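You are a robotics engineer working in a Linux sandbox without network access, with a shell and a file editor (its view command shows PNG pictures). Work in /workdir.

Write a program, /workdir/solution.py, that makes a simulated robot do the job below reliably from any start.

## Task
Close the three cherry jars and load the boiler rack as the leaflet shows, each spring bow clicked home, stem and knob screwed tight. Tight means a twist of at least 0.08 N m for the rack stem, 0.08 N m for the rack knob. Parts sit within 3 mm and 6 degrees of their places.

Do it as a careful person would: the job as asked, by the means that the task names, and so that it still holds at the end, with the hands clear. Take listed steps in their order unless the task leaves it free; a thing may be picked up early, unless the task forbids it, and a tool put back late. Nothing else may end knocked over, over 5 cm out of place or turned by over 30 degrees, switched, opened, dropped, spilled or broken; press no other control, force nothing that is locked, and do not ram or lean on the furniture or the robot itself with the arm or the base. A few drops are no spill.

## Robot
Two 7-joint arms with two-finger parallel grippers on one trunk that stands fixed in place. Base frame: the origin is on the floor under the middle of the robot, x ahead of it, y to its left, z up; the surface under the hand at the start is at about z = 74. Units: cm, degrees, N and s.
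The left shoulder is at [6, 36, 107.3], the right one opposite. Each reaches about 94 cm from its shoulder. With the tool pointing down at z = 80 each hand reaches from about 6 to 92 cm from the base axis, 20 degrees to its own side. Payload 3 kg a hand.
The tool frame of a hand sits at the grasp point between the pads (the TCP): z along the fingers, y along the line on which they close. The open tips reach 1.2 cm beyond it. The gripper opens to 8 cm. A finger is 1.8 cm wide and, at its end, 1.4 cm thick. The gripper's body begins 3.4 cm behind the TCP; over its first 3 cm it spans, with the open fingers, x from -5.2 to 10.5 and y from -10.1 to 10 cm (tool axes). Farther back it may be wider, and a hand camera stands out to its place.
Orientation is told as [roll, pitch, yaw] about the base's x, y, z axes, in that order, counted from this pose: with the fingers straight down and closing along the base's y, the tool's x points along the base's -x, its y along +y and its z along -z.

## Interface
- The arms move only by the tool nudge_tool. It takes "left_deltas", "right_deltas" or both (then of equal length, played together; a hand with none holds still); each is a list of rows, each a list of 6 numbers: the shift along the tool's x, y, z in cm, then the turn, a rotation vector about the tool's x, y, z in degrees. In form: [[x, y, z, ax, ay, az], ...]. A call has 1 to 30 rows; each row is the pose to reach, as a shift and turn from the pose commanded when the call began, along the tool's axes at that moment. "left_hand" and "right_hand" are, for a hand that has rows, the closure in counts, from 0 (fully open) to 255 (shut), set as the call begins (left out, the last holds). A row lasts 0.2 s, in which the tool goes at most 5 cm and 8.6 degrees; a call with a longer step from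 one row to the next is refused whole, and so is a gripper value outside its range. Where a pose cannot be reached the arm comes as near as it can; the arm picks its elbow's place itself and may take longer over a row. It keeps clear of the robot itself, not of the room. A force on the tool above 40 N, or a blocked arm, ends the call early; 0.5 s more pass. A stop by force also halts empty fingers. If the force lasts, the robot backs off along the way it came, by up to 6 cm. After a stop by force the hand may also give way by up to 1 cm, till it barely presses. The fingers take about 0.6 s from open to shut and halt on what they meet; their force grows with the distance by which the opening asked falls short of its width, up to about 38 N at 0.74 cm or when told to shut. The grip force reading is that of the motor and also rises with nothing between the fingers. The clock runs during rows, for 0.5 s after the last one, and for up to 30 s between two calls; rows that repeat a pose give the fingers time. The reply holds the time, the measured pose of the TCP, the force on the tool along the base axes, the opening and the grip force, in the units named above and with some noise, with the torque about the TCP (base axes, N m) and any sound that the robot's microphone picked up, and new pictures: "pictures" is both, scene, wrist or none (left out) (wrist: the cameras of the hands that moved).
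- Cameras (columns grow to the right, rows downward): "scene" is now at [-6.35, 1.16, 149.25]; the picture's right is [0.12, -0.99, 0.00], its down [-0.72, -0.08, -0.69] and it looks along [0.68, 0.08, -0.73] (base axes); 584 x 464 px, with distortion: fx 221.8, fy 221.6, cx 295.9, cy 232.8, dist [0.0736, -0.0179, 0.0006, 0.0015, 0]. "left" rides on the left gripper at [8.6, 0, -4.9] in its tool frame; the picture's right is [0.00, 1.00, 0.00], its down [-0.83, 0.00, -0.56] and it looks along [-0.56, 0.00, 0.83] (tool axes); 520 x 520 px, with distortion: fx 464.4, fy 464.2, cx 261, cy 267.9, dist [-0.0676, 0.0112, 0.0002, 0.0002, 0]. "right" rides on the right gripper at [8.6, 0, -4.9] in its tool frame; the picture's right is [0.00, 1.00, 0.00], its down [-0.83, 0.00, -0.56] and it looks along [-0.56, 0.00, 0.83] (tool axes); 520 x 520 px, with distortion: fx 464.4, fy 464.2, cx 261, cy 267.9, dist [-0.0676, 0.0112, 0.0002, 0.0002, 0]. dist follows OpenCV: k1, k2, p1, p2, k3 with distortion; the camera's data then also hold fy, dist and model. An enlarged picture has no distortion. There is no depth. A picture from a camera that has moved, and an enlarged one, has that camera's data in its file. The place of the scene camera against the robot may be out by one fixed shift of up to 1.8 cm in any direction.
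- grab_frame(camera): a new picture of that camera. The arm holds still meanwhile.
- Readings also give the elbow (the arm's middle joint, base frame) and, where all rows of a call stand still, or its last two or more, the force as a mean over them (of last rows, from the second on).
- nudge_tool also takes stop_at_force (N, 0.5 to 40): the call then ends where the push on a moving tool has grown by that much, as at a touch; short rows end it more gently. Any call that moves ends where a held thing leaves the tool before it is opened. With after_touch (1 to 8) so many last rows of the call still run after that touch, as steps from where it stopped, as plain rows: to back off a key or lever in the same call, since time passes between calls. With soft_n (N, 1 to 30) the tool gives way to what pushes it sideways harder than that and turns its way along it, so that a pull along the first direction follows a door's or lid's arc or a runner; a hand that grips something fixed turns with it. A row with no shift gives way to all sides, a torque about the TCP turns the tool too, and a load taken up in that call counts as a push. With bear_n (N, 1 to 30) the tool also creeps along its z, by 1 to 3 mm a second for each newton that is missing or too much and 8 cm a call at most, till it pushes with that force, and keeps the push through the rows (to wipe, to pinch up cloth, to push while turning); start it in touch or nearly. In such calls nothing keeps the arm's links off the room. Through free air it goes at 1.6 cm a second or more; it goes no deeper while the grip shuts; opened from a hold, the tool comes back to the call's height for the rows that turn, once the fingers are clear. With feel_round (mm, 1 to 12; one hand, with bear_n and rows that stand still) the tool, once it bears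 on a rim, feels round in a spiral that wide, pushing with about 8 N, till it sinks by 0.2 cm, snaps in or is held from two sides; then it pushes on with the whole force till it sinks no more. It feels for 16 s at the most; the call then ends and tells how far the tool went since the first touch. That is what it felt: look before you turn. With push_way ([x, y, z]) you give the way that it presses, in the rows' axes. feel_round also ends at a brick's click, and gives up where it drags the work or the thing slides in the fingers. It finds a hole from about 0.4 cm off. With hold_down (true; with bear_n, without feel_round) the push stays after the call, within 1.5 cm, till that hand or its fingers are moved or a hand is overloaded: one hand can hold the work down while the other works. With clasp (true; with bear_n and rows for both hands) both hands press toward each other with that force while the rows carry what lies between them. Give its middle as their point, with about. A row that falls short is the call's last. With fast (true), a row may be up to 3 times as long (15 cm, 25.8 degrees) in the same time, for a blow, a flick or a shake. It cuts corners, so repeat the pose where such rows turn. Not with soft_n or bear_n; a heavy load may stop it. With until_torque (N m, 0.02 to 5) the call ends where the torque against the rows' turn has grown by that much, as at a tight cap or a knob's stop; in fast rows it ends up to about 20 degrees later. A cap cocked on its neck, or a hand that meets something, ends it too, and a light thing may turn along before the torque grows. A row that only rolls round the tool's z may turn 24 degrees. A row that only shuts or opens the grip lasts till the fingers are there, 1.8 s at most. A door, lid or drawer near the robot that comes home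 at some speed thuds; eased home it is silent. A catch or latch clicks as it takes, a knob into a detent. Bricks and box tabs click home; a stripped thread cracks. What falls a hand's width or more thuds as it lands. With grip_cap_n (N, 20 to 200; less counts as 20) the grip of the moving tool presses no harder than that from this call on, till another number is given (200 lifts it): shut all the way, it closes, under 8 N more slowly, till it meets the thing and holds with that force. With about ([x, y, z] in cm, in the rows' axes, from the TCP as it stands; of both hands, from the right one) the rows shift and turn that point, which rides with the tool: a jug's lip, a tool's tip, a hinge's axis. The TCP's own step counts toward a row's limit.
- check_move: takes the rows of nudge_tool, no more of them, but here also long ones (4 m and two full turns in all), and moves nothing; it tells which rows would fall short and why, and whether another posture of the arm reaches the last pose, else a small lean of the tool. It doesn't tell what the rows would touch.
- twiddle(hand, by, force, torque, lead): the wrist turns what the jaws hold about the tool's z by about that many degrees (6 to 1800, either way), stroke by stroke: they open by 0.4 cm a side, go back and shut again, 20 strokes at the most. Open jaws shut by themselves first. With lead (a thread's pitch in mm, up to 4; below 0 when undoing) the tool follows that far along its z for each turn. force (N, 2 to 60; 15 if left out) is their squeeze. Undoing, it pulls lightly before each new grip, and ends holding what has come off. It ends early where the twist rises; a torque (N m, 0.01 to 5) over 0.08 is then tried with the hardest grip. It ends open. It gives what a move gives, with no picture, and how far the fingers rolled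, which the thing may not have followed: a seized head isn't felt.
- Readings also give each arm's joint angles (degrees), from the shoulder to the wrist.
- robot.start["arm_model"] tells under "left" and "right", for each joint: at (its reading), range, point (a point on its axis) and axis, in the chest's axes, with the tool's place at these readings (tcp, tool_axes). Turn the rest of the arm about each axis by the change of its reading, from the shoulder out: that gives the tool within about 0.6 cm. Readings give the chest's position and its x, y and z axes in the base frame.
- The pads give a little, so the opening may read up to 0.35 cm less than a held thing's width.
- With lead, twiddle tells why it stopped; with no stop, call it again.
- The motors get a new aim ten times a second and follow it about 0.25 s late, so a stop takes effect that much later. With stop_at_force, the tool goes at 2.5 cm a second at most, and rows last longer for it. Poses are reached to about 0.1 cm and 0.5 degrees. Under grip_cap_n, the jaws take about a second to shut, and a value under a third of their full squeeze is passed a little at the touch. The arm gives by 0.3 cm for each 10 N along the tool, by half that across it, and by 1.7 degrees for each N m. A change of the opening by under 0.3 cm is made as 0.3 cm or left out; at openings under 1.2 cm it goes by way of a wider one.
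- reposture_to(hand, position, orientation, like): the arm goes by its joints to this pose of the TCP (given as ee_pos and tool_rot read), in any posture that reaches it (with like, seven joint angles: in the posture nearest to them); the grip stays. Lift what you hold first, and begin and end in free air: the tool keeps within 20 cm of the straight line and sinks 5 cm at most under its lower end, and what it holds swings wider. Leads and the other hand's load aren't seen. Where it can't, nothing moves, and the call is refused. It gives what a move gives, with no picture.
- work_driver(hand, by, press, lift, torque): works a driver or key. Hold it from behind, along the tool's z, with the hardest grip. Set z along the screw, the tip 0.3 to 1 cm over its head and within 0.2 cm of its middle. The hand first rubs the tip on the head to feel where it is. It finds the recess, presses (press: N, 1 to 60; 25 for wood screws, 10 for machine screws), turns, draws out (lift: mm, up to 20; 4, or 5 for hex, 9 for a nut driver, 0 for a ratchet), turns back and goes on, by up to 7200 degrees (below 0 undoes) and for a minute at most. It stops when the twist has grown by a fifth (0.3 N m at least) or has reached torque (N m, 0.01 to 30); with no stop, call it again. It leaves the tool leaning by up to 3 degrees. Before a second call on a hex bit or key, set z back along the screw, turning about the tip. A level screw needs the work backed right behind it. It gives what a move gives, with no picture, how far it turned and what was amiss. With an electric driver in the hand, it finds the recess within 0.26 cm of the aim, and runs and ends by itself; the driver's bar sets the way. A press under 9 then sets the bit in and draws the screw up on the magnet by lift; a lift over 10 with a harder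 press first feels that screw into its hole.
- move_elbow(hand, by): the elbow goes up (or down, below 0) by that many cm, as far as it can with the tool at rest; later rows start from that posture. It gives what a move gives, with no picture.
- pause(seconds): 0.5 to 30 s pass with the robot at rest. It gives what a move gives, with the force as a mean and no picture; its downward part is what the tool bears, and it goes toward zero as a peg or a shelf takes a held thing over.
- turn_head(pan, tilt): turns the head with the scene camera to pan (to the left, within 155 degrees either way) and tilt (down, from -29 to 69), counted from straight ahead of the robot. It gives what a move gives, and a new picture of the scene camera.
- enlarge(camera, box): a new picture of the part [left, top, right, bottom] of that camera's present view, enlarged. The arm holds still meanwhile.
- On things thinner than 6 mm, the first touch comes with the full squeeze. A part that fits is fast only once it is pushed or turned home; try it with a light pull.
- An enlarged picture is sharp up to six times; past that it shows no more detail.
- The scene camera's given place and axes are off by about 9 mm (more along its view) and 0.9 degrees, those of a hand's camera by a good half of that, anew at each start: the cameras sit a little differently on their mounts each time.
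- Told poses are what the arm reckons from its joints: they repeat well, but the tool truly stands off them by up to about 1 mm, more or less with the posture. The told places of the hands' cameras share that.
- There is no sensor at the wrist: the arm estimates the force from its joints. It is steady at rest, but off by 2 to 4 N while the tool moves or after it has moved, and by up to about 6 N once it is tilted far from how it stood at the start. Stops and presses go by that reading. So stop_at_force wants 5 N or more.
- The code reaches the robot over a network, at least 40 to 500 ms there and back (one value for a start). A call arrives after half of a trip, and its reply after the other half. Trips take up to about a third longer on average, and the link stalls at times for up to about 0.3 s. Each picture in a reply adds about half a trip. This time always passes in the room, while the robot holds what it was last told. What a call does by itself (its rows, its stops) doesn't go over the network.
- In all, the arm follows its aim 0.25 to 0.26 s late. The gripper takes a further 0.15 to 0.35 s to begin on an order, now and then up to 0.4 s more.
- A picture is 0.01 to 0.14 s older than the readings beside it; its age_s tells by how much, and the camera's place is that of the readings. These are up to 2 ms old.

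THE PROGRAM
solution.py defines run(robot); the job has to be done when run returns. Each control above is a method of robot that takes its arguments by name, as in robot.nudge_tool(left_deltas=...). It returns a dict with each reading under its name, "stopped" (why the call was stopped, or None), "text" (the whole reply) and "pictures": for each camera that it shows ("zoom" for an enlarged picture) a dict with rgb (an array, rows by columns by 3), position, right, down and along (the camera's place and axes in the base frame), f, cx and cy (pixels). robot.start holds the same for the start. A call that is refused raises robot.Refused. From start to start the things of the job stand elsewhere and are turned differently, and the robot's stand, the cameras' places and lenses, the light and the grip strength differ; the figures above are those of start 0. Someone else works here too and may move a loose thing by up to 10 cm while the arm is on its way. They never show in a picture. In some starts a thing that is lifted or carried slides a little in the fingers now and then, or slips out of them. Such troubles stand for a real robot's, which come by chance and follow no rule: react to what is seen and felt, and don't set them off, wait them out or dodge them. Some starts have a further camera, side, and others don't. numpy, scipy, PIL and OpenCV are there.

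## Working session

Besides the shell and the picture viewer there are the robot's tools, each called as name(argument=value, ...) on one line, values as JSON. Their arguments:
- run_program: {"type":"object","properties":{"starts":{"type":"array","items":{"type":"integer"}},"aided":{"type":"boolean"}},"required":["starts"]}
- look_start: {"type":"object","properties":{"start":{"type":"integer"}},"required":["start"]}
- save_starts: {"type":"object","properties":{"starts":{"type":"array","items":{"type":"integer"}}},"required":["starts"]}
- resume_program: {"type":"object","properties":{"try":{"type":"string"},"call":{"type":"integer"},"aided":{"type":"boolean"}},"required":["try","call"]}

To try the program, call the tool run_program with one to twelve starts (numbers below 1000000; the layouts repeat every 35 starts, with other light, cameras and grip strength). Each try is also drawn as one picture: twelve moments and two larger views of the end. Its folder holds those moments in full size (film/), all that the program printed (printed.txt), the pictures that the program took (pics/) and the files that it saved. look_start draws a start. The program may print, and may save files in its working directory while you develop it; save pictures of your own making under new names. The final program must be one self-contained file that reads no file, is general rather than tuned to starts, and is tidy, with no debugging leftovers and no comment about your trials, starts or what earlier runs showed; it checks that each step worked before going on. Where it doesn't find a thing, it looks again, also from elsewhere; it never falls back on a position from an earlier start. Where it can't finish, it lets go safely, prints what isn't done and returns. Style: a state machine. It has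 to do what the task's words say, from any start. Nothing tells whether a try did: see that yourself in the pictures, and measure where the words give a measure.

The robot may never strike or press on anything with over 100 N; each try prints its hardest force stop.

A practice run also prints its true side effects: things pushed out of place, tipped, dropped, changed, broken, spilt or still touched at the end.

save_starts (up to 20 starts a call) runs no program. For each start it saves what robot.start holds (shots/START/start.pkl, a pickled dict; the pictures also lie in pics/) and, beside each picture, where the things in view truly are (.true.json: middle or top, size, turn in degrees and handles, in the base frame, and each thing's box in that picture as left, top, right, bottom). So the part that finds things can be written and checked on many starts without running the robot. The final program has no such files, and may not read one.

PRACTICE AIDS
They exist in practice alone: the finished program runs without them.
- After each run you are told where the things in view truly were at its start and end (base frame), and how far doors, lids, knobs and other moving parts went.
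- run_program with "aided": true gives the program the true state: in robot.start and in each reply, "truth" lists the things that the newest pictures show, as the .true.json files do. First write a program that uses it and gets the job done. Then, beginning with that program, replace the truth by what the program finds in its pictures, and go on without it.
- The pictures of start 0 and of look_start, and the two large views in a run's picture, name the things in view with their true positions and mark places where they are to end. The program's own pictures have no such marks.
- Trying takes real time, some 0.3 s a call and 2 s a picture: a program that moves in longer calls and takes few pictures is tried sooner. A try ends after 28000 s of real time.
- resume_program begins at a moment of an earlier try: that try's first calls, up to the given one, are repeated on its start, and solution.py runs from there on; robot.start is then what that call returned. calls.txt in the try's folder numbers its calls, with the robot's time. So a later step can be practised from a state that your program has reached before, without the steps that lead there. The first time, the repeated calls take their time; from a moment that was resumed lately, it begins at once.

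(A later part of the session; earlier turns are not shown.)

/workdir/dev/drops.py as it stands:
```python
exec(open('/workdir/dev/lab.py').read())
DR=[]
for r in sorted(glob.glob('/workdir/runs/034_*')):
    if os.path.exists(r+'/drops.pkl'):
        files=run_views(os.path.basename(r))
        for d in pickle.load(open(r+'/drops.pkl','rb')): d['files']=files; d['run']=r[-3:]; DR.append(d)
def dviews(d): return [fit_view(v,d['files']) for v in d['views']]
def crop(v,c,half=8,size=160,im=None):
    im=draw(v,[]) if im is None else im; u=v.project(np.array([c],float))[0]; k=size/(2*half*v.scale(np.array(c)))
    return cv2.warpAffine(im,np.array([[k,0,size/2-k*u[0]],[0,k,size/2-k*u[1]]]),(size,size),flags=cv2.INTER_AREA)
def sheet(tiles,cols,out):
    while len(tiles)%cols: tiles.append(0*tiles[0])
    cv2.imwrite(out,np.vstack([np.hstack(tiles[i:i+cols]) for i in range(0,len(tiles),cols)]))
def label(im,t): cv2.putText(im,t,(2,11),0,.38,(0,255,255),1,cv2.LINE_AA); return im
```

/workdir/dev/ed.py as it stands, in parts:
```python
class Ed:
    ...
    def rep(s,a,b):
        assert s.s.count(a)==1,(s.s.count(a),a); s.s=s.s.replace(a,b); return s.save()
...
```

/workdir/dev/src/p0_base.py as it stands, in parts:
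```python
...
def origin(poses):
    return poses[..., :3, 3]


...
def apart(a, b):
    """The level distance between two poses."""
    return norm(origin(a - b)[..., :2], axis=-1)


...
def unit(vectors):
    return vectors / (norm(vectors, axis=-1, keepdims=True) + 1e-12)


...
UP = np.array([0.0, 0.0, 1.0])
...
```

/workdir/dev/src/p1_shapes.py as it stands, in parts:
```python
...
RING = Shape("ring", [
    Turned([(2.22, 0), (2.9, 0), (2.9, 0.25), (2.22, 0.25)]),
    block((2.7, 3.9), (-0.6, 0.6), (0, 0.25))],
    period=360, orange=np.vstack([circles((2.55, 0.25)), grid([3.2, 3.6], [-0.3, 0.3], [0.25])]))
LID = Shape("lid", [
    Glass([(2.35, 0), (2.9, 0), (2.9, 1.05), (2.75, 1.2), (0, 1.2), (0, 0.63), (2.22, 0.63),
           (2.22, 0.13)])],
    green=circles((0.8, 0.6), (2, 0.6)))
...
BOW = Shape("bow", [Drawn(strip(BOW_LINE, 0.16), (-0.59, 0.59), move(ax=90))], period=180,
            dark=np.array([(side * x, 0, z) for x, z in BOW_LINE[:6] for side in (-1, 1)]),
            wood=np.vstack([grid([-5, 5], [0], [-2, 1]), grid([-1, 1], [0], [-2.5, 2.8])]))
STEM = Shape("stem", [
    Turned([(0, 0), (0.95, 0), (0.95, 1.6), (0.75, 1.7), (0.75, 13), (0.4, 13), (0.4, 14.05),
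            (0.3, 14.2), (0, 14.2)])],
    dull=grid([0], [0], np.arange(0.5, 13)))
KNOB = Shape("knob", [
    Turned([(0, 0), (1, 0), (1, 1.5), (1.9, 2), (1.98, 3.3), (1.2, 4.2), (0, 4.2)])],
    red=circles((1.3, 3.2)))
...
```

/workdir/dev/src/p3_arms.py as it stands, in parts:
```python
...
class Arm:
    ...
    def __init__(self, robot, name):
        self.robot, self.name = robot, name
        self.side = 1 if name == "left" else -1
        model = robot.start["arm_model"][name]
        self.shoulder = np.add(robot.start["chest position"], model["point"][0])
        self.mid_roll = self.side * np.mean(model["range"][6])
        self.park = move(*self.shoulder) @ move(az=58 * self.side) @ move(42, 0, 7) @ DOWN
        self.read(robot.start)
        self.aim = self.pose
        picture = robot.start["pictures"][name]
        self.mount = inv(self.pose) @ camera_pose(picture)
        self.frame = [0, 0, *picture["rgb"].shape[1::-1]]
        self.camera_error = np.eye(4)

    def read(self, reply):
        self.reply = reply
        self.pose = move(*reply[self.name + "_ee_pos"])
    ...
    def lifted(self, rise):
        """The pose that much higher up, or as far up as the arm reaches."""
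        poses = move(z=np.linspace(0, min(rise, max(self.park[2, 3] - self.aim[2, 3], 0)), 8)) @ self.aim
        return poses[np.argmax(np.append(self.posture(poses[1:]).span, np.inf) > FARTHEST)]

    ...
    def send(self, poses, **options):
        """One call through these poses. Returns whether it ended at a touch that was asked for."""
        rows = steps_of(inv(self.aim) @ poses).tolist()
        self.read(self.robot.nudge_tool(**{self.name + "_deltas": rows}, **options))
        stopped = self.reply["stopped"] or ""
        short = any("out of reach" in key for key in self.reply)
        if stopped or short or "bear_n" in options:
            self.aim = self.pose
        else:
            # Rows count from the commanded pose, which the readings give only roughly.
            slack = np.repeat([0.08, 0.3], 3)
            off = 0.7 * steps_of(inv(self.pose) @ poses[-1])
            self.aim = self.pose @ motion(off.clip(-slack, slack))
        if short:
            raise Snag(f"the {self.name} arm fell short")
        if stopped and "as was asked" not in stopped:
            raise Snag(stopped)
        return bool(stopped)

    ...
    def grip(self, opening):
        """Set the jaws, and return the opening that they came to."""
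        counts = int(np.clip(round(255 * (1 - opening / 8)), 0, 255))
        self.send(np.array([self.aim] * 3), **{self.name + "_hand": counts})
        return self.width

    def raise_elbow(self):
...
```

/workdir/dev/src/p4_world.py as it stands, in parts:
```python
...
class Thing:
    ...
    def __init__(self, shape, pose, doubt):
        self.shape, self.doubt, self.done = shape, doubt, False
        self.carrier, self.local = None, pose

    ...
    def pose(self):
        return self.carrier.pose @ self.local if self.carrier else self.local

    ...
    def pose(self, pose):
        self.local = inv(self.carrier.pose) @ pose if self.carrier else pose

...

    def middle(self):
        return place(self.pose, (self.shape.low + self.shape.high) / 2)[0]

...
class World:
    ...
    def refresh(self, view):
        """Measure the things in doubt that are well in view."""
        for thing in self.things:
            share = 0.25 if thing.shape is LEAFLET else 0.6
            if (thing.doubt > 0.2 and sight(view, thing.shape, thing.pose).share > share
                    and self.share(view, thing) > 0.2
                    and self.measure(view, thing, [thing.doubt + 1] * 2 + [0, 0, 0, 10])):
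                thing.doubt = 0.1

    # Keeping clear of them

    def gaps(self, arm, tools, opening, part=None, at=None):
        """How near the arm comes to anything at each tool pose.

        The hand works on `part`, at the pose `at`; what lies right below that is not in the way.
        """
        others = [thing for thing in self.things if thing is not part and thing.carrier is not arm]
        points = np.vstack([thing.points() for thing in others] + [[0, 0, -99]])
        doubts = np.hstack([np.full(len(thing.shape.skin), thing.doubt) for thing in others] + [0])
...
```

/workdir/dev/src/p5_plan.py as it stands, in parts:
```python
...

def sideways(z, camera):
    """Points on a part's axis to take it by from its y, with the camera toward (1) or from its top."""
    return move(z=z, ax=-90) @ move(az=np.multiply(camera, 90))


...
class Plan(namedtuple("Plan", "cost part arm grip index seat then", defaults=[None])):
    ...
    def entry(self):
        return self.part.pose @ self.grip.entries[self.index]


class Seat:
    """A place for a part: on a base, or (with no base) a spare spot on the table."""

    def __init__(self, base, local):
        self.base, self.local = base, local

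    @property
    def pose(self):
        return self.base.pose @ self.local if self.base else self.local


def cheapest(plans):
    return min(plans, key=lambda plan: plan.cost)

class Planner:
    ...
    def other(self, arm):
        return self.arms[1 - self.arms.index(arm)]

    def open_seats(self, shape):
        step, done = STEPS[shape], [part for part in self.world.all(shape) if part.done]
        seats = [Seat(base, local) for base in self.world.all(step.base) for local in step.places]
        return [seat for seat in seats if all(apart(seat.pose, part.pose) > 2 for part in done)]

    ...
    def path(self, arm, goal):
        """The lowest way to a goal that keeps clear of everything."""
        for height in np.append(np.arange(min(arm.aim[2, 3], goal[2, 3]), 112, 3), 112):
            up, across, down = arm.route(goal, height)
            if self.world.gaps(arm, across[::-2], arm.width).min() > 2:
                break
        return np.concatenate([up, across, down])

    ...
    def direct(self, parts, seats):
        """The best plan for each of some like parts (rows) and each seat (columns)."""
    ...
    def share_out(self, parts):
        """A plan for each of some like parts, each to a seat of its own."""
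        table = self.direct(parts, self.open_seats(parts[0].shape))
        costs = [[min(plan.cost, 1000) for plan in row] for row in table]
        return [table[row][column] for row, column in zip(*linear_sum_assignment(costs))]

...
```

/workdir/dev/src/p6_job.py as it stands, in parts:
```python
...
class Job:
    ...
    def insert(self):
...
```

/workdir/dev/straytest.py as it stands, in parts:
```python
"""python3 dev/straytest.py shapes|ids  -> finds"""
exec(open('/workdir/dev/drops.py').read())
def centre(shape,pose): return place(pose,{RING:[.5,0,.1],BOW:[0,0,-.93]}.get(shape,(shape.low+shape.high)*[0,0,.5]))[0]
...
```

```bash
cd /workdir; cat dev/x_dev.py dev/x_drop.py dev/lg.sh
```

```text
# ---- development wrapper (never part of the final program) ----
import pickle,traceback,time,sys
np.set_printoptions(precision=2,suppress=True,linewidth=200)
_log=open('log.txt','w')
def log(*a): print(*a,file=_log,flush=True)
NAMES={'boiler rack':RACK,'cherry jar':JAR,'rubber ring':RING,'glass lid':LID,'spring bow':BOW,'rack stem':STEM,'rack knob':KNOB,'boiler thermometer':THERMOMETER}
class Spy:
    def __init__(s,r): s.r=r; s.start=r.start; s.Refused=r.Refused; s.n=0; s.truth=None; s.t=0; s.pic=None
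    def __getattr__(s,k):
        def f(**a):
            rep=getattr(s.r,k)(**a); s.n+=1; s.t=rep.get('t',s.t)
            if 'truth' in rep and k=='enlarge': s.truth=rep['truth']; s.pic=rep['pictures']['zoom']; s.picn=s.n
            if 'left_ee_pos' in rep: CALLS.append((s.n,k,JOB.now if JOB else '',{q:rep[q] for q in rep if q.split('_')[0] in('left','right','t')}))
            ex={q:v for q,v in rep.items() if q in('heard','fingers rolled','strokes') or 'out of reach' in q}
            if rep.get('stopped') or ex:
                h=a.get('hand') or ('left' if 'left_deltas' in a else 'right')
                log(f'   [{s.n}] {k} {h} p={rep[h+"_ee_pos"]} F={rep[h+"_ft_force"]} w={rep[h+"_width"]} q={rep[h+"_joint angles"] if any("reach" in q for q in ex) else ""}',(rep['stopped'] or '')[:90],ex or '')
            return rep
        return f
SPY=None; JOB=None; FITS=[]; CALLS=[]; WORLDS=[]
def dump_world():
    T=JOB.world.things
    WORLDS.append(dict(n=SPY.n,things=[(t.shape.name,t.pose,t.doubt,t.done,T.index(t.carrier) if t.carrier in T else getattr(t.carrier,'name',None)) for t in T],errors=[a.camera_error for a in JOB.arms]))
def truth_off(shape,pose):
    T=[t for t in SPY.truth or [] if NAMES.get(t['name']) is shape]
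    if not T: return ''
    c=place(pose,{RACK:[0,0,2.35],RING:[.5,0,.1],BOW:[0,0,-.93]}.get(shape,(shape.low+shape.high)*[0,0,.5]))[0]
    t=min(T,key=lambda t:norm(c-t['centre'])); dy=heading(pose)-t['yaw']-(30 if shape is RACK else 0)
    if shape is BOW: dy=wrap(2*dy)/2
    return f"err={c-t['centre']}"+(f" dyaw={wrap(dy):.1f}" if shape.period else '')+f" tilt={lean(pose):.1f}/{t['tilt']}"
_measure=World.measure
def measure(self,view,thing,spans,pivot=None,**k):
    global fit
    got=[]; f0=fit; before=thing.pose
    def spy(*a,**k): got.append(f0(*a,**k)); return got[-1]
    fit=spy
    try: ok=_measure(self,view,thing,spans,pivot,**k)
    finally: fit=f0
    f=next((g for g in got if norm(g.pose-thing.pose)<1e-6),got[0]); held=isinstance(thing.carrier,Arm)
    FITS.append(dict(n=SPY.picn,state=JOB.now,shape=thing.shape.name,guess=before,spans=spans,pivot=pivot,pose=f.pose,support=f.support,ok=ok,camera=view.camera,held=held,
        screens=[(s.name,p) for s,p in self.screens(thing)],fingers=[p for s,p in view.screens],truth=SPY.truth))
    log(f"   [{SPY.picn}] {'held ' if held else ''}{thing.shape.name} {'ok' if ok else 'FAIL'} sup={f.support:.2f}{'/'.join(['']+['%.2f'%g.support for g in got if g is not f])}{'W' if len(got)>1 and f is got[0] else ''} sh={f.share:.2f} moved={origin(f.pose-before)} {truth_off(thing.shape,f.pose)}")
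    return ok
World.measure=measure
_ce=camera_error
def camera_error(views,poses):
    r=_ce(views,poses); log('   calib',steps_of(r[0]),'misfit %.3f'%r[2],truth_off(RACK,r[1])); FITS.append(dict(calib=[(v.n,p) for v,p in zip(views,poses)],error=r[0])); return r
_re=Arm.raise_elbow
def raise_elbow(self):
    g=lambda:(self.posture(self.pose).elbow-self.reply[self.name+'_elbow'],self.posture(self.pose).roll+self.mid_roll-self.roll); a=g(); n=SPY.n; p=self.pose; _re(self)
    if SPY.n>n: log(f'   [{SPY.n}] elbow {self.name} off {a[0]} roll {a[1]:.0f} -> {g()[0]} {g()[1]:.0f} moved {steps_of(inv(p)@self.pose)}')
Arm.raise_elbow=raise_elbow
_look=Arm.look
def look(self):
    v=_look(self); v.n=SPY.picn; return v
Arm.look=look
def _wrap(name):
    f=getattr(Job,name)
    def g(self):
        self.now=name; t=time.process_time(); log(f'[{SPY.n}] t={SPY.t} {name}')
        if name=='choose': dump_world()
        r=f(self)
        if name=='choose' and r==self.locate:
            p=self.plan; log(f'   PLAN {p.part.shape.name} at {origin(p.part.pose)} {p.arm.name} cost={p.cost:.1f} tilt={lean(p.entry):.0f} roll={p.arm.posture(p.entry).roll:.0f} i={int(p.index[0])}', 'handover' if p.then else '' if p.seat.base else 'DETOUR')
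        if name in('survey','search'): log('   missing',[s.name for s in SOUGHT if self.world.missing(s)])
        return r
    g.__name__=name; setattr(Job,name,g)
for _n in 'survey anchor search calibrate review choose locate grasp hand_over carry insert release regrip tighten check recover let_go inspect unscrew put_back'.split():
    if hasattr(Job,_n): _wrap(_n)
_print=print
def print(*a,**k):
    if 'file' not in k: _print('!!',*a,file=_log,flush=True)
    _print(*a,**k)
def run(robot):
    global SPY,JOB
    SPY=Spy(robot); JOB=Job(SPY)
    try: JOB.run()
    except Exception: log(traceback.format_exc()); print('CRASH',traceback.format_exc()[-300:])
    log('cpu',time.process_time()); pickle.dump(FITS,open('fits.pkl','wb')); pickle.dump(dict(calls=CALLS,worlds=WORLDS,start={k:v for k,v in robot.start.items() if k!='truth'}),open('calls.pkl','wb'))
# ---- drop-data collection (dev only) ----
RNG=None; DROPS=[]; NDONE={}
_carry=Job.carry
def carry(self):
    global RNG
    if RNG is None:
        RNG=np.random.default_rng(int(abs(self.robot.start['left_ee_pos'][0]*1000+self.robot.start['right_ee_pos'][1]*77))); self.mode=RNG.random(3)
    part=self.plan.part; sh=part.shape; k=sum(p.done for p in self.world.all(sh))
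    keep=(sh is JAR and (k<2 or self.mode[0]<.6)) or (sh is RING and (self.mode[1]<.4 or k<1) and k<len(self.world.all(JAR))) or (sh is STEM and self.mode[2]<.3) or not self.plan.seat.base
    if keep: return _carry(self)
    self.plan=self.plan._replace(seat=self.planner.best_spin(self.plan)); arm,seat=self.plan.arm,self.plan.seat
    low=self.step().entry+.8; high=max(low+3,TABLE_Z+13-seat.pose[2,3] if sh is STEM else 0)
    self.park(self.planner.other(arm)); arm.raise_elbow(); path=self.planner.path(arm,move(z=high)@seat.pose@inv(part.local))
    u=RNG.uniform(0,1.15); i=int(min(u,1)*(len(path)-1))
    arm.follow(path[:i+1]); at=part.pose
    try: arm.follow(path[i:i+25],**{arm.name+'_hand':int(np.clip(255*(1-(arm.width+1.2)/8),0,255))})
    except Snag as s: log('   snag',s)
    self.world.things.remove(part); SOUGHT[sh]=SOUGHT[sh]._replace(count=SOUGHT[sh].count-1)
    arm.grip(8); arm.slide(arm.lifted(8)); spot=np.r_[origin(at)[:2],TABLE_Z+3]; views=[]; truths=[]
    def shoot(spot,rolls):
        for roll in rolls:
            try: v=self.look_at(spot,32,tilt=15,roll=roll)
            except Snag as s: log('   snag',s); continue
            if v: views.append(dict(n=v.n,camera=v.camera,fingers=[p for _,p in v.screens],spot=spot)); truths.append(SPY.truth)
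    shoot(spot,(-100,0,100))
    T=self.robot.grab_frame(camera='scene').get('truth',[]); known=[t.middle() for t in self.world.all(sh)]+[d['truth']['centre'] for d in DROPS if d['shape']==sh.name and d['truth']]
    C=[t for L in truths+[T] for t in L if NAMES.get(t['name']) is sh and min([norm(np.subtract(t['centre'],q)) for q in known]+[9])>1.2]
    t=C[-1] if C else None
    if t and norm(t['centre'][:2]-spot[:2])>8: shoot(np.r_[np.array(t['centre'][:2])+RNG.uniform(-4,4,2),TABLE_Z+3],(100,0,-100))
    DROPS.append(dict(shape=sh.name,at=at,u=u,views=views,truth=t,truths=truths,world=[(x.shape.name,x.pose,x.doubt) for x in self.world.things],done=[x.done for x in self.world.things]))
    log('   DROP',sh.name,'u=%.2f'%u,'from',origin(at),'->',t and (t['centre'],t['yaw'],t['tilt']),'d=%.1f'%norm(t['centre'][:2]-spot[:2]) if t else '')
    pickle.dump(DROPS,open('drops.pkl','wb'))
    if sh is STEM:
        SOUGHT[sh]=SOUGHT[sh]._replace(count=1); g=Thing(STEM,seat.pose,.1); g.done=True; self.world.things.append(g)
    if sh is JAR:
        for s in (RING,LID,BOW):
            x=self.world.all(s)[-1]; x.done=True
    self.setbacks=self.plans=0; self.plan=None
    return self.choose
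carry.__name__='carry'; Job.carry=carry
#!/bin/bash
# compact view of a log
sed -E 's/(left|right) hand out of reach, approached as far as the arm can/SHORT/; s/stopped in row ([0-9]+) \((left|right) hand\): the force on the tool changed by as much as was asked.*/TOUCH r\1/; s/nudge_tool //; s/ q= / /; s/ +/ /g; s/\[ /[/g; s/ \]/]/g; s/moved=/mv/; s/0\.([0-9])/.\1/g' "$@" | cut -c1-210
```

```bash
cd /workdir; cat > /tmp/e1.py <<'EOF'
import sys; sys.path.insert(0,'/workdir/dev')
from ed import Ed
Ed('p3').rep('''        self.camera_error = np.eye(4)

    def read''','''        self.camera_error = np.eye(4)
        self.emptied = False  # whether something has slipped out since the jaws were last set

    def read''').rep('''        short = any("out of reach" in key for key in self.reply)
''','''        short = any("out of reach" in key for key in self.reply)
        self.emptied |= "left the tool" in stopped
''').rep('''        """Set the jaws, and return the opening that they came to."""
        counts = int(np.clip(round(255 * (1 - opening / 8)), 0, 255))
        self.send(np.array([self.aim] * 3), **{self.name + "_hand": counts})
        return self.width
''','''        counts = int(np.clip(round(255 * (1 - opening / 8)), 0, 255))
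        self.emptied = False
        self.send(np.array([self.aim] * 3), **{self.name + "_hand": counts})
''')
Ed('p4').rep('''    # Keeping clear of them
''','''    def unsettle(self, point):
        """Put in doubt the things near a point that lie loose."""
        for thing in self.things:
            above = [other for other in self.things if other.done and other.carrier is thing.carrier
                     and other.pose[2, 3] > thing.pose[2, 3]]
            loose = not thing.done or (thing.shape in (RING, LID) and not above)
            if loose and not thing.in_hand() and norm((thing.middle() - point)[:2]) < 20:
                thing.doubt, thing.reviewed = max(thing.doubt, 0.5), False

    # Keeping clear of them
''').rep('''        self.shape, self.doubt, self.done = shape, doubt, False
''','''        self.shape, self.doubt = shape, doubt
        self.reviewed = self.done = False
''').rep('''    def middle(self):''','''    def in_hand(self):
        return isinstance(self.carrier, Arm)

    def middle(self):''').rep('''                thing.doubt = 0.1
''','''                thing.doubt = 0.1
                thing.done = thing.done and norm(origin(thing.local)[:2]) < 0.4
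''')
Ed('p5').rep('''        return self.part.pose @ self.grip.entries[self.index]
''','''        return self.part.pose @ self.grip.entries[self.index]

    @property
    def way(self):
        """The steepest way up from the entry that keeps the part between the jaws."""
        across = self.entry[:3, 1]
        return unit(UP - across * across[2])

    def engaged(self):
        """Whether a part that screws or clicks on sits on its seat, and so must not be lifted."""
        if self.part.shape not in (BOW, STEM, KNOB) or self.then or not self.seat.base:
            return False
        off = inv(self.seat.pose) @ self.part.pose
        askew = self.part.shape is BOW and abs(off[1, 0]) > 0.17
        return norm(off[:2, 3]) < 0.5 and off[2, 3] < 1.1 and off[2, 2] > 0.995 and not askew
''').rep('''        table = self.direct(parts, self.open_seats(parts[0].shape))
        costs = [[min(plan.cost, 1000) for plan in row] for row in table]
''','''        seats = self.open_seats(parts[0].shape)
        table = self.direct(parts, seats)
        costs = [[min(plan.cost, 1000) - 20 * (apart(plan.part.pose, seat.pose) < 2)
                  for plan, seat in zip(row, seats)] for row in table]
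''').rep('''

def sideways''','''


def sideways''')
EOF
python3 /tmp/e1.py; cat dev/ed.py; cat dev/plansim.py; cat dev/straytest.py; cat /tmp/st.sh; grep -n "left the tool" runs/033_start89/log.txt runs/030_start5/log.txt | cut -c1-330
```

```text
class Ed:
    def __init__(s,n):
        import glob; s.p=glob.glob(f'/workdir/dev/src/{n}*.py')[0] if '/' not in n else n; s.s=open(s.p).read()
    def rep(s,a,b):
        assert s.s.count(a)==1,(s.s.count(a),a); s.s=s.s.replace(a,b); return s.save()
    def span(s,a,b,new):
        """replace from the start of a up to (not including) b"""
        i=s.s.index(a); j=s.s.index(b,i+1) if b else len(s.s); s.s=s.s[:i]+new+s.s[j:]; return s.save()
    def save(s): open(s.p,'w').write(s.s); return s
exec(open('/workdir/dev/lab.py').read())
Ws=pickle.load(open('/workdir/dev/worlds20.pkl','rb'))
def world_of(r):
    _,arms=load_world(r); W=World(); W.things=[Thing(SH[n],p,min(d,.3)) for n,p,d in Ws[r]]
    for a in arms: a.pose=a.aim=a.park; a.roll=a.mid_roll+a.posture(a.park).roll
    P=Planner(W,arms)
    if W.missing(JAR): W.things.append(Thing(JAR,move(45,40,74),.1))
    P.table=load_table(r) if r!='032_start47' else View.from_above([View.of(p) for p in load_tiles(r)],WORK_AREA[0]-[4,10],WORK_AREA[1]+[38,13])
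    return W,P
def sim(W,P):
    out=[]; t0=time.time()
    for k in range(30):
        sh=next((s for s in STEPS if any(not p.done for p in W.all(s))),None)
        if sh is None: break
        plan=P.plan([p for p in W.all(sh) if not p.done])
        tag=plan.part.shape.name[:1]+plan.arm.name[0].upper()
        if np.isinf(plan.cost):
            out.append(f'!!{sh.name}@{origin(plan.part.pose)[:2].round()}'); plan.part.done=True; plan.part.pose=move(0,0,0); continue
        part=plan.part; tilt=lean(plan.entry)
        part.carrier,part.local=plan.arm,inv(plan.grasp)
        if plan.then:
            m=P.meeting(plan); c=sum(W.effort(e.arm,(m@e.grasp)[None],8)[0] for e in (plan,plan.then))
            if c>2: tag+=f'(meet{c:.0f})'
            cost=plan.cost; plan=plan.then._replace(cost=cost); part.carrier,part.local=plan.arm,inv(plan.grasp)
        seat=P.best_spin(plan); part.carrier=None; part.pose=seat.pose
        if seat.base: part.attach(seat.base); part.done=True
        else: tag='['+tag+']'
        if plan.cost>3.5 or not seat.base: out.append(f'{tag}{plan.cost:.0f}'+(f'/{tilt:.0f}' if tilt>1 else ''))
    return ' '.join(out)+f'  ({time.time()-t0:.0f}s)'
def shove(W,t,rng):
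    tree=cKDTree(np.vstack([o.points()[:,:2] for o in W.things if o is not t])); p0=t.pose; mid=t.middle()
    for _ in range(200):
        a=rng.uniform(0,6.283); d=rng.uniform(6,10); t.pose=move(*(mid+[d*np.cos(a),d*np.sin(a),0]),az=rng.uniform(-20,20))@move(*-mid)@p0
        if tree.query(t.points()[:,:2])[0].min()>1.0: return
    t.pose=p0
if __name__=='__main__':
    for r in SURVEYS[int(sys.argv[1])::2]:
      for k in range(int(sys.argv[2]),int(sys.argv[3])):
        W,P=world_of(r); rng=np.random.default_rng(k*100+int(r[-2:])); tag=''
        if k:
            ts=[W.all(RACK)[0],W.all(JAR)[k%3],W.all(BOW)[k%2]]
            for t in ts: shove(W,t,rng)
            tag=' '.join(str(origin(t.pose)[:2].round().astype(int)) for t in ts)
        print(r[-2:],tag,sim(W,P).replace(' rL4','').replace(' rR4',''),flush=True)
"""python3 dev/straytest.py shapes|ids  -> finds"""
exec(open('/workdir/dev/drops.py').read())
def centre(shape,pose): return place(pose,{RING:[.5,0,.1],BOW:[0,0,-.93]}.get(shape,(shape.low+shape.high)*[0,0,.5]))[0]
def tilt180(p): return np.degrees(np.arccos(p[2,2].clip(-1,1)))
FOUND=pickle.load(open('/tmp/found.pkl','rb')) if os.path.exists('/tmp/found.pkl') else {}
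def setup(i):
    d=DR[i]; W=World([Thing(SH[n],p,db) for n,p,db in d['world']])
    for t,dn in zip(W.things,d['done']): t.done=dn
    if d['shape'] in('knob','thermometer') and any(e['run']==d['run'] and e['shape']=='stem' and e['truth']['centre'][2]<82.5 for e in DR): W.things=[t for t in W.things if t.shape is not STEM]
    for j,p in FOUND.items():
        if j<i and DR[j]['run']==d['run']: W.things.append(Thing(SH[DR[j]['shape']],p,.1))
    return d,W,SH[d['shape']]
def err(i,pose):
    d=DR[i]; sh=SH[d['shape']]; t=d['truth']; a=tilt180(pose); b=t['tilt']
    if sh is RING: a,b=min(a,180-a),min(b,180-b)
    return norm(centre(sh,pose)-t['centre']),a-b
REF='ref' in sys.argv
def test(i,nv=3):
    d,W,sh=setup(i); V=dviews(d)[-3:][:nv]; spot=d['views'][-1]['spot']; t0=time.time()
    S=[s.pose@move(z=STEPS[sh].thread) for s in Planner(W,[]).open_seats(sh)]+W.hints(sh); S=[s for s in S if norm(origin(s)[:2]-spot[:2])<12 and all(apart(s,t.pose)>2 for t in W.all(sh))]
    p,m=find_stray(V,sh,W.screens(),spot,12,S); f=Fit(p,m,0,0); e=err(i,p); ok=e[0]<.4 and abs(e[1])<8
    txt=''
    if 'neg' in sys.argv and (ok or i in FOUND):
        W.things.append(Thing(sh,p if ok else FOUND[i],.1)); S=[s for s in S if apart(s,W.things[-1].pose)>2]; q,m2=find_stray(V,sh,W.screens(),spot,12,S); txt='/%.2f'%m2+(str(origin(q).round()) if m2>.17 else '')
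    print(f"{i} {sh.name[:5]} {'' if ok else 'BAD e%.2f,%.0f '%e}m{m:.2f}"+txt,flush=True)
    return f,ok,V,W
if __name__=='__main__':
    a=sys.argv[1].split(','); out={}
    for i,d in enumerate(DR):
        if d['shape'] in a or str(i) in a:
            f,ok,V,W=test(i); out[i]=(f,ok)
            if REF and err(i,f.pose)[0]<.7: FOUND[i]=f.pose
    pickle.dump(out,open('/tmp/out_%s.pkl'%a[0],'wb'))
    old=pickle.load(open('/tmp/found.pkl','rb')) if os.path.exists('/tmp/found.pkl') else {}
    pickle.dump({**old,**FOUND},open('/tmp/found.pkl','wb'))
export OMP_NUM_THREADS=1; cd /workdir; (python3 dev/straytest.py ring,jar,knob,stem,thermometer $1 > /tmp/o1 2>/tmp/e1 & python3 dev/straytest.py lid,bow $1 > /tmp/o2 2>/tmp/e2; wait); cat /tmp/o1 /tmp/o2 | sort -k2,2 -s | sed 's/0\././g' | paste -sd';'; tail -n 3 /tmp/e1 | cut -c1-200
runs/033_start89/log.txt:307:   [403] nudge_tool left p=[61.45, 20.54, 101.67] F=[0.5, 1.4, 1.0] w=0.0 q= stopped in row 6 (left hand): the held thing left the tool; the commanded pose is now the  {'heard': 'thud'}
runs/033_start89/log.txt:308:!! carry: stopped in row 6 (left hand): the held thing left the tool; the commanded pose is now the measured one
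runs/030_start5/log.txt:155:   [210] nudge_tool left p=[59.72, 15.39, 88.61] F=[-0.8, -0.3, 0.7] w=3.43 q= stopped in row 11 (left hand): the held thing left the tool; the commanded pose is now the 
runs/030_start5/log.txt:156:!! carry: stopped in row 11 (left hand): the held thing left the tool; the commanded pose is now the measured one
```

```bash
cd /workdir; cat dev/lab.py dev/drops.py; grep -rn "\.grip(.*)" dev/src/p6_job.py | grep -v "^\S*\s*\(arm\|giver\|taking.arm\)\.grip" | head
```

```text
import glob,pickle,sys,time,json,os
sys.path.insert(0,'/workdir/dev')
for _p in sorted(glob.glob('/workdir/dev/src/p*.py')): exec(compile(open(_p).read(),_p,'exec'))
from mont import mont
np.set_printoptions(precision=2,suppress=True,linewidth=170)
NAMES={'boiler rack':RACK,'cherry jar':JAR,'rubber ring':RING,'glass lid':LID,'spring bow':BOW,'rack stem':STEM,'rack knob':KNOB,'boiler thermometer':THERMOMETER}
def true_pose(t):
    s=NAMES[t['name']]; c=np.array(t['centre'],float); y=t['yaw']
    if s is RACK: return move(c[0],c[1],74,az=y+30)
    if s is RING: return move(*c,az=y)@move(-.5,0,-.1)
    if s is BOW: return move(*c,az=y)@move(ax=t['tilt'])@move(0,0,.93)
    return move(*c,az=y)@move(0,0,-t['size'][2]/2)
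def draw(view,items,im=None,k=1):
    if im is None: im=cv2.resize((np.exp(view.logs+WOOD)-10).clip(0,255).astype(np.uint8)[...,::-1],None,fx=k,fy=k,interpolation=cv2.INTER_CUBIC).copy()
    for it in items:
        s=sight(view,it[0],it[1],it[2] if len(it)>2 else ())
        for u in (view.project(s.points)+.5)*k-.5: cv2.circle(im,tuple(int(x) for x in np.round(u*16)),12,(0,255,0),-1,cv2.LINE_AA,4)
    return im
def loadpic(f):
    j=json.load(open(f[:-4]+'.json')); j={k:(np.array(v) if isinstance(v,list) else v) for k,v in j.items()}; j['rgb']=cv2.imread(f)[...,::-1].copy(); return j

def load_survey(s):
    fs=sorted(glob.glob(f'/workdir/runs/*_start{s}/tiles.pkl')) or [f'/workdir/runs/007_start{s}/survey.pkl']
    return pickle.load(open(fs[-1],'rb'))
def scene_error(views,T):
    """true scene camera error from the truth"""
    items=[(NAMES[t['name']],true_pose(t)) for t in T if t['name'] in ('boiler rack','rubber ring','cherry jar','rack knob','boiler thermometer','glass lid','rack stem')]
    V=View.from_above(views,(20,-75),(135,85)); cam=views[0].camera
    P=[];U=[]
    for sh,p in items:
        if sh in (LID,STEM): continue
        f=fit(V,sh,p,[4.5,4.5,0,0,0,4]); c=(sh.low+sh.high)/2 if sh is not RACK else [0,0,1.2]
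        if f.support>.4: P.append(place(p,c)[0]); U.append(V.project(place(f.pose,c))[0])
    from scipy.optimize import least_squares
    sh_of=lambda x,v=None: cam@inv(motion(x))@inv(cam)
    x=least_squares(lambda x:np.r_[(V.project(place(sh_of(x),np.array(P)))-U).ravel(),x/2],np.zeros(6),loss='soft_l1').x
    for k in range(2):
        S=[sight(v,sh,sh_of(x)@p) for v in views for sh,p in items]; S=[s for s in S if len(s.points)>10]; back=inv(sh_of(x))
        x,sup=adjust(S,lambda t,v:sh_of(t)@back,np.array([6,6,6,4,4,4.]),x)
    return x,sup
def run_views(run):
    """call number -> picture file, for the enlarge calls of a run"""
    calls=[int(l.split()[0]) for l in open(f'/workdir/runs/{run}/calls.txt') if l.split()[-1]=='enlarge']
    return dict(zip(calls,sorted(glob.glob(f'/workdir/runs/{run}/pics/*_zoom.png'),key=lambda f:int(os.path.basename(f).split('_')[0]))))
SH={s.name:s for s in SOUGHT}
def fit_view(f,files):
    v=View.of(loadpic(files[f['n']])); v.camera=f['camera']; v.screens=[(FINGER,q) for q in f['fingers']]; return v
def load_table(run):
    l,c,f,ce=pickle.load(open(f'/workdir/runs/{run}/table.pkl','rb')); return View(l.astype(np.float32),c,f,ce)
def load_tiles(run):
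    return [loadpic(f) for f in list(run_views(run).values())[:6]]
def load_world(run,i=-1):
    C=pickle.load(open(f'/workdir/runs/{run}/calls.pkl','rb'))
    class R: start=C['start']
    W=World(); arms=[Arm(R,n) for n in ('left','right')]; w=C['worlds'][i]
    for a,e in zip(arms,w['errors']): a.camera_error=e
    for n,p,db,dn,c in w['things']: t=Thing(SH[n],p,db); t.done=dn; W.things.append(t)
    for t,x in zip(W.things,w['things']):
        if isinstance(x[4],int): t.attach(W.things[x[4]])
    return W,arms
SURVEYS=sorted(os.path.basename(d) for d in glob.glob('/workdir/runs/03[12]_start*'))
exec(open('/workdir/dev/lab.py').read())
DR=[]
for r in sorted(glob.glob('/workdir/runs/034_*')):
    if os.path.exists(r+'/drops.pkl'):
        files=run_views(os.path.basename(r))
        for d in pickle.load(open(r+'/drops.pkl','rb')): d['files']=files; d['run']=r[-3:]; DR.append(d)
def dviews(d): return [fit_view(v,d['files']) for v in d['views']]
def crop(v,c,half=8,size=160,im=None):
    im=draw(v,[]) if im is None else im; u=v.project(np.array([c],float))[0]; k=size/(2*half*v.scale(np.array(c)))
    return cv2.warpAffine(im,np.array([[k,0,size/2-k*u[0]],[0,k,size/2-k*u[1]]]),(size,size),flags=cv2.INTER_AREA)
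def sheet(tiles,cols,out):
    while len(tiles)%cols: tiles.append(0*tiles[0])
    cv2.imwrite(out,np.vstack([np.hstack(tiles[i:i+cols]) for i in range(0,len(tiles),cols)]))
def label(im,t): cv2.putText(im,t,(2,11),0,.38,(0,255,255),1,cv2.LINE_AA); return im
```

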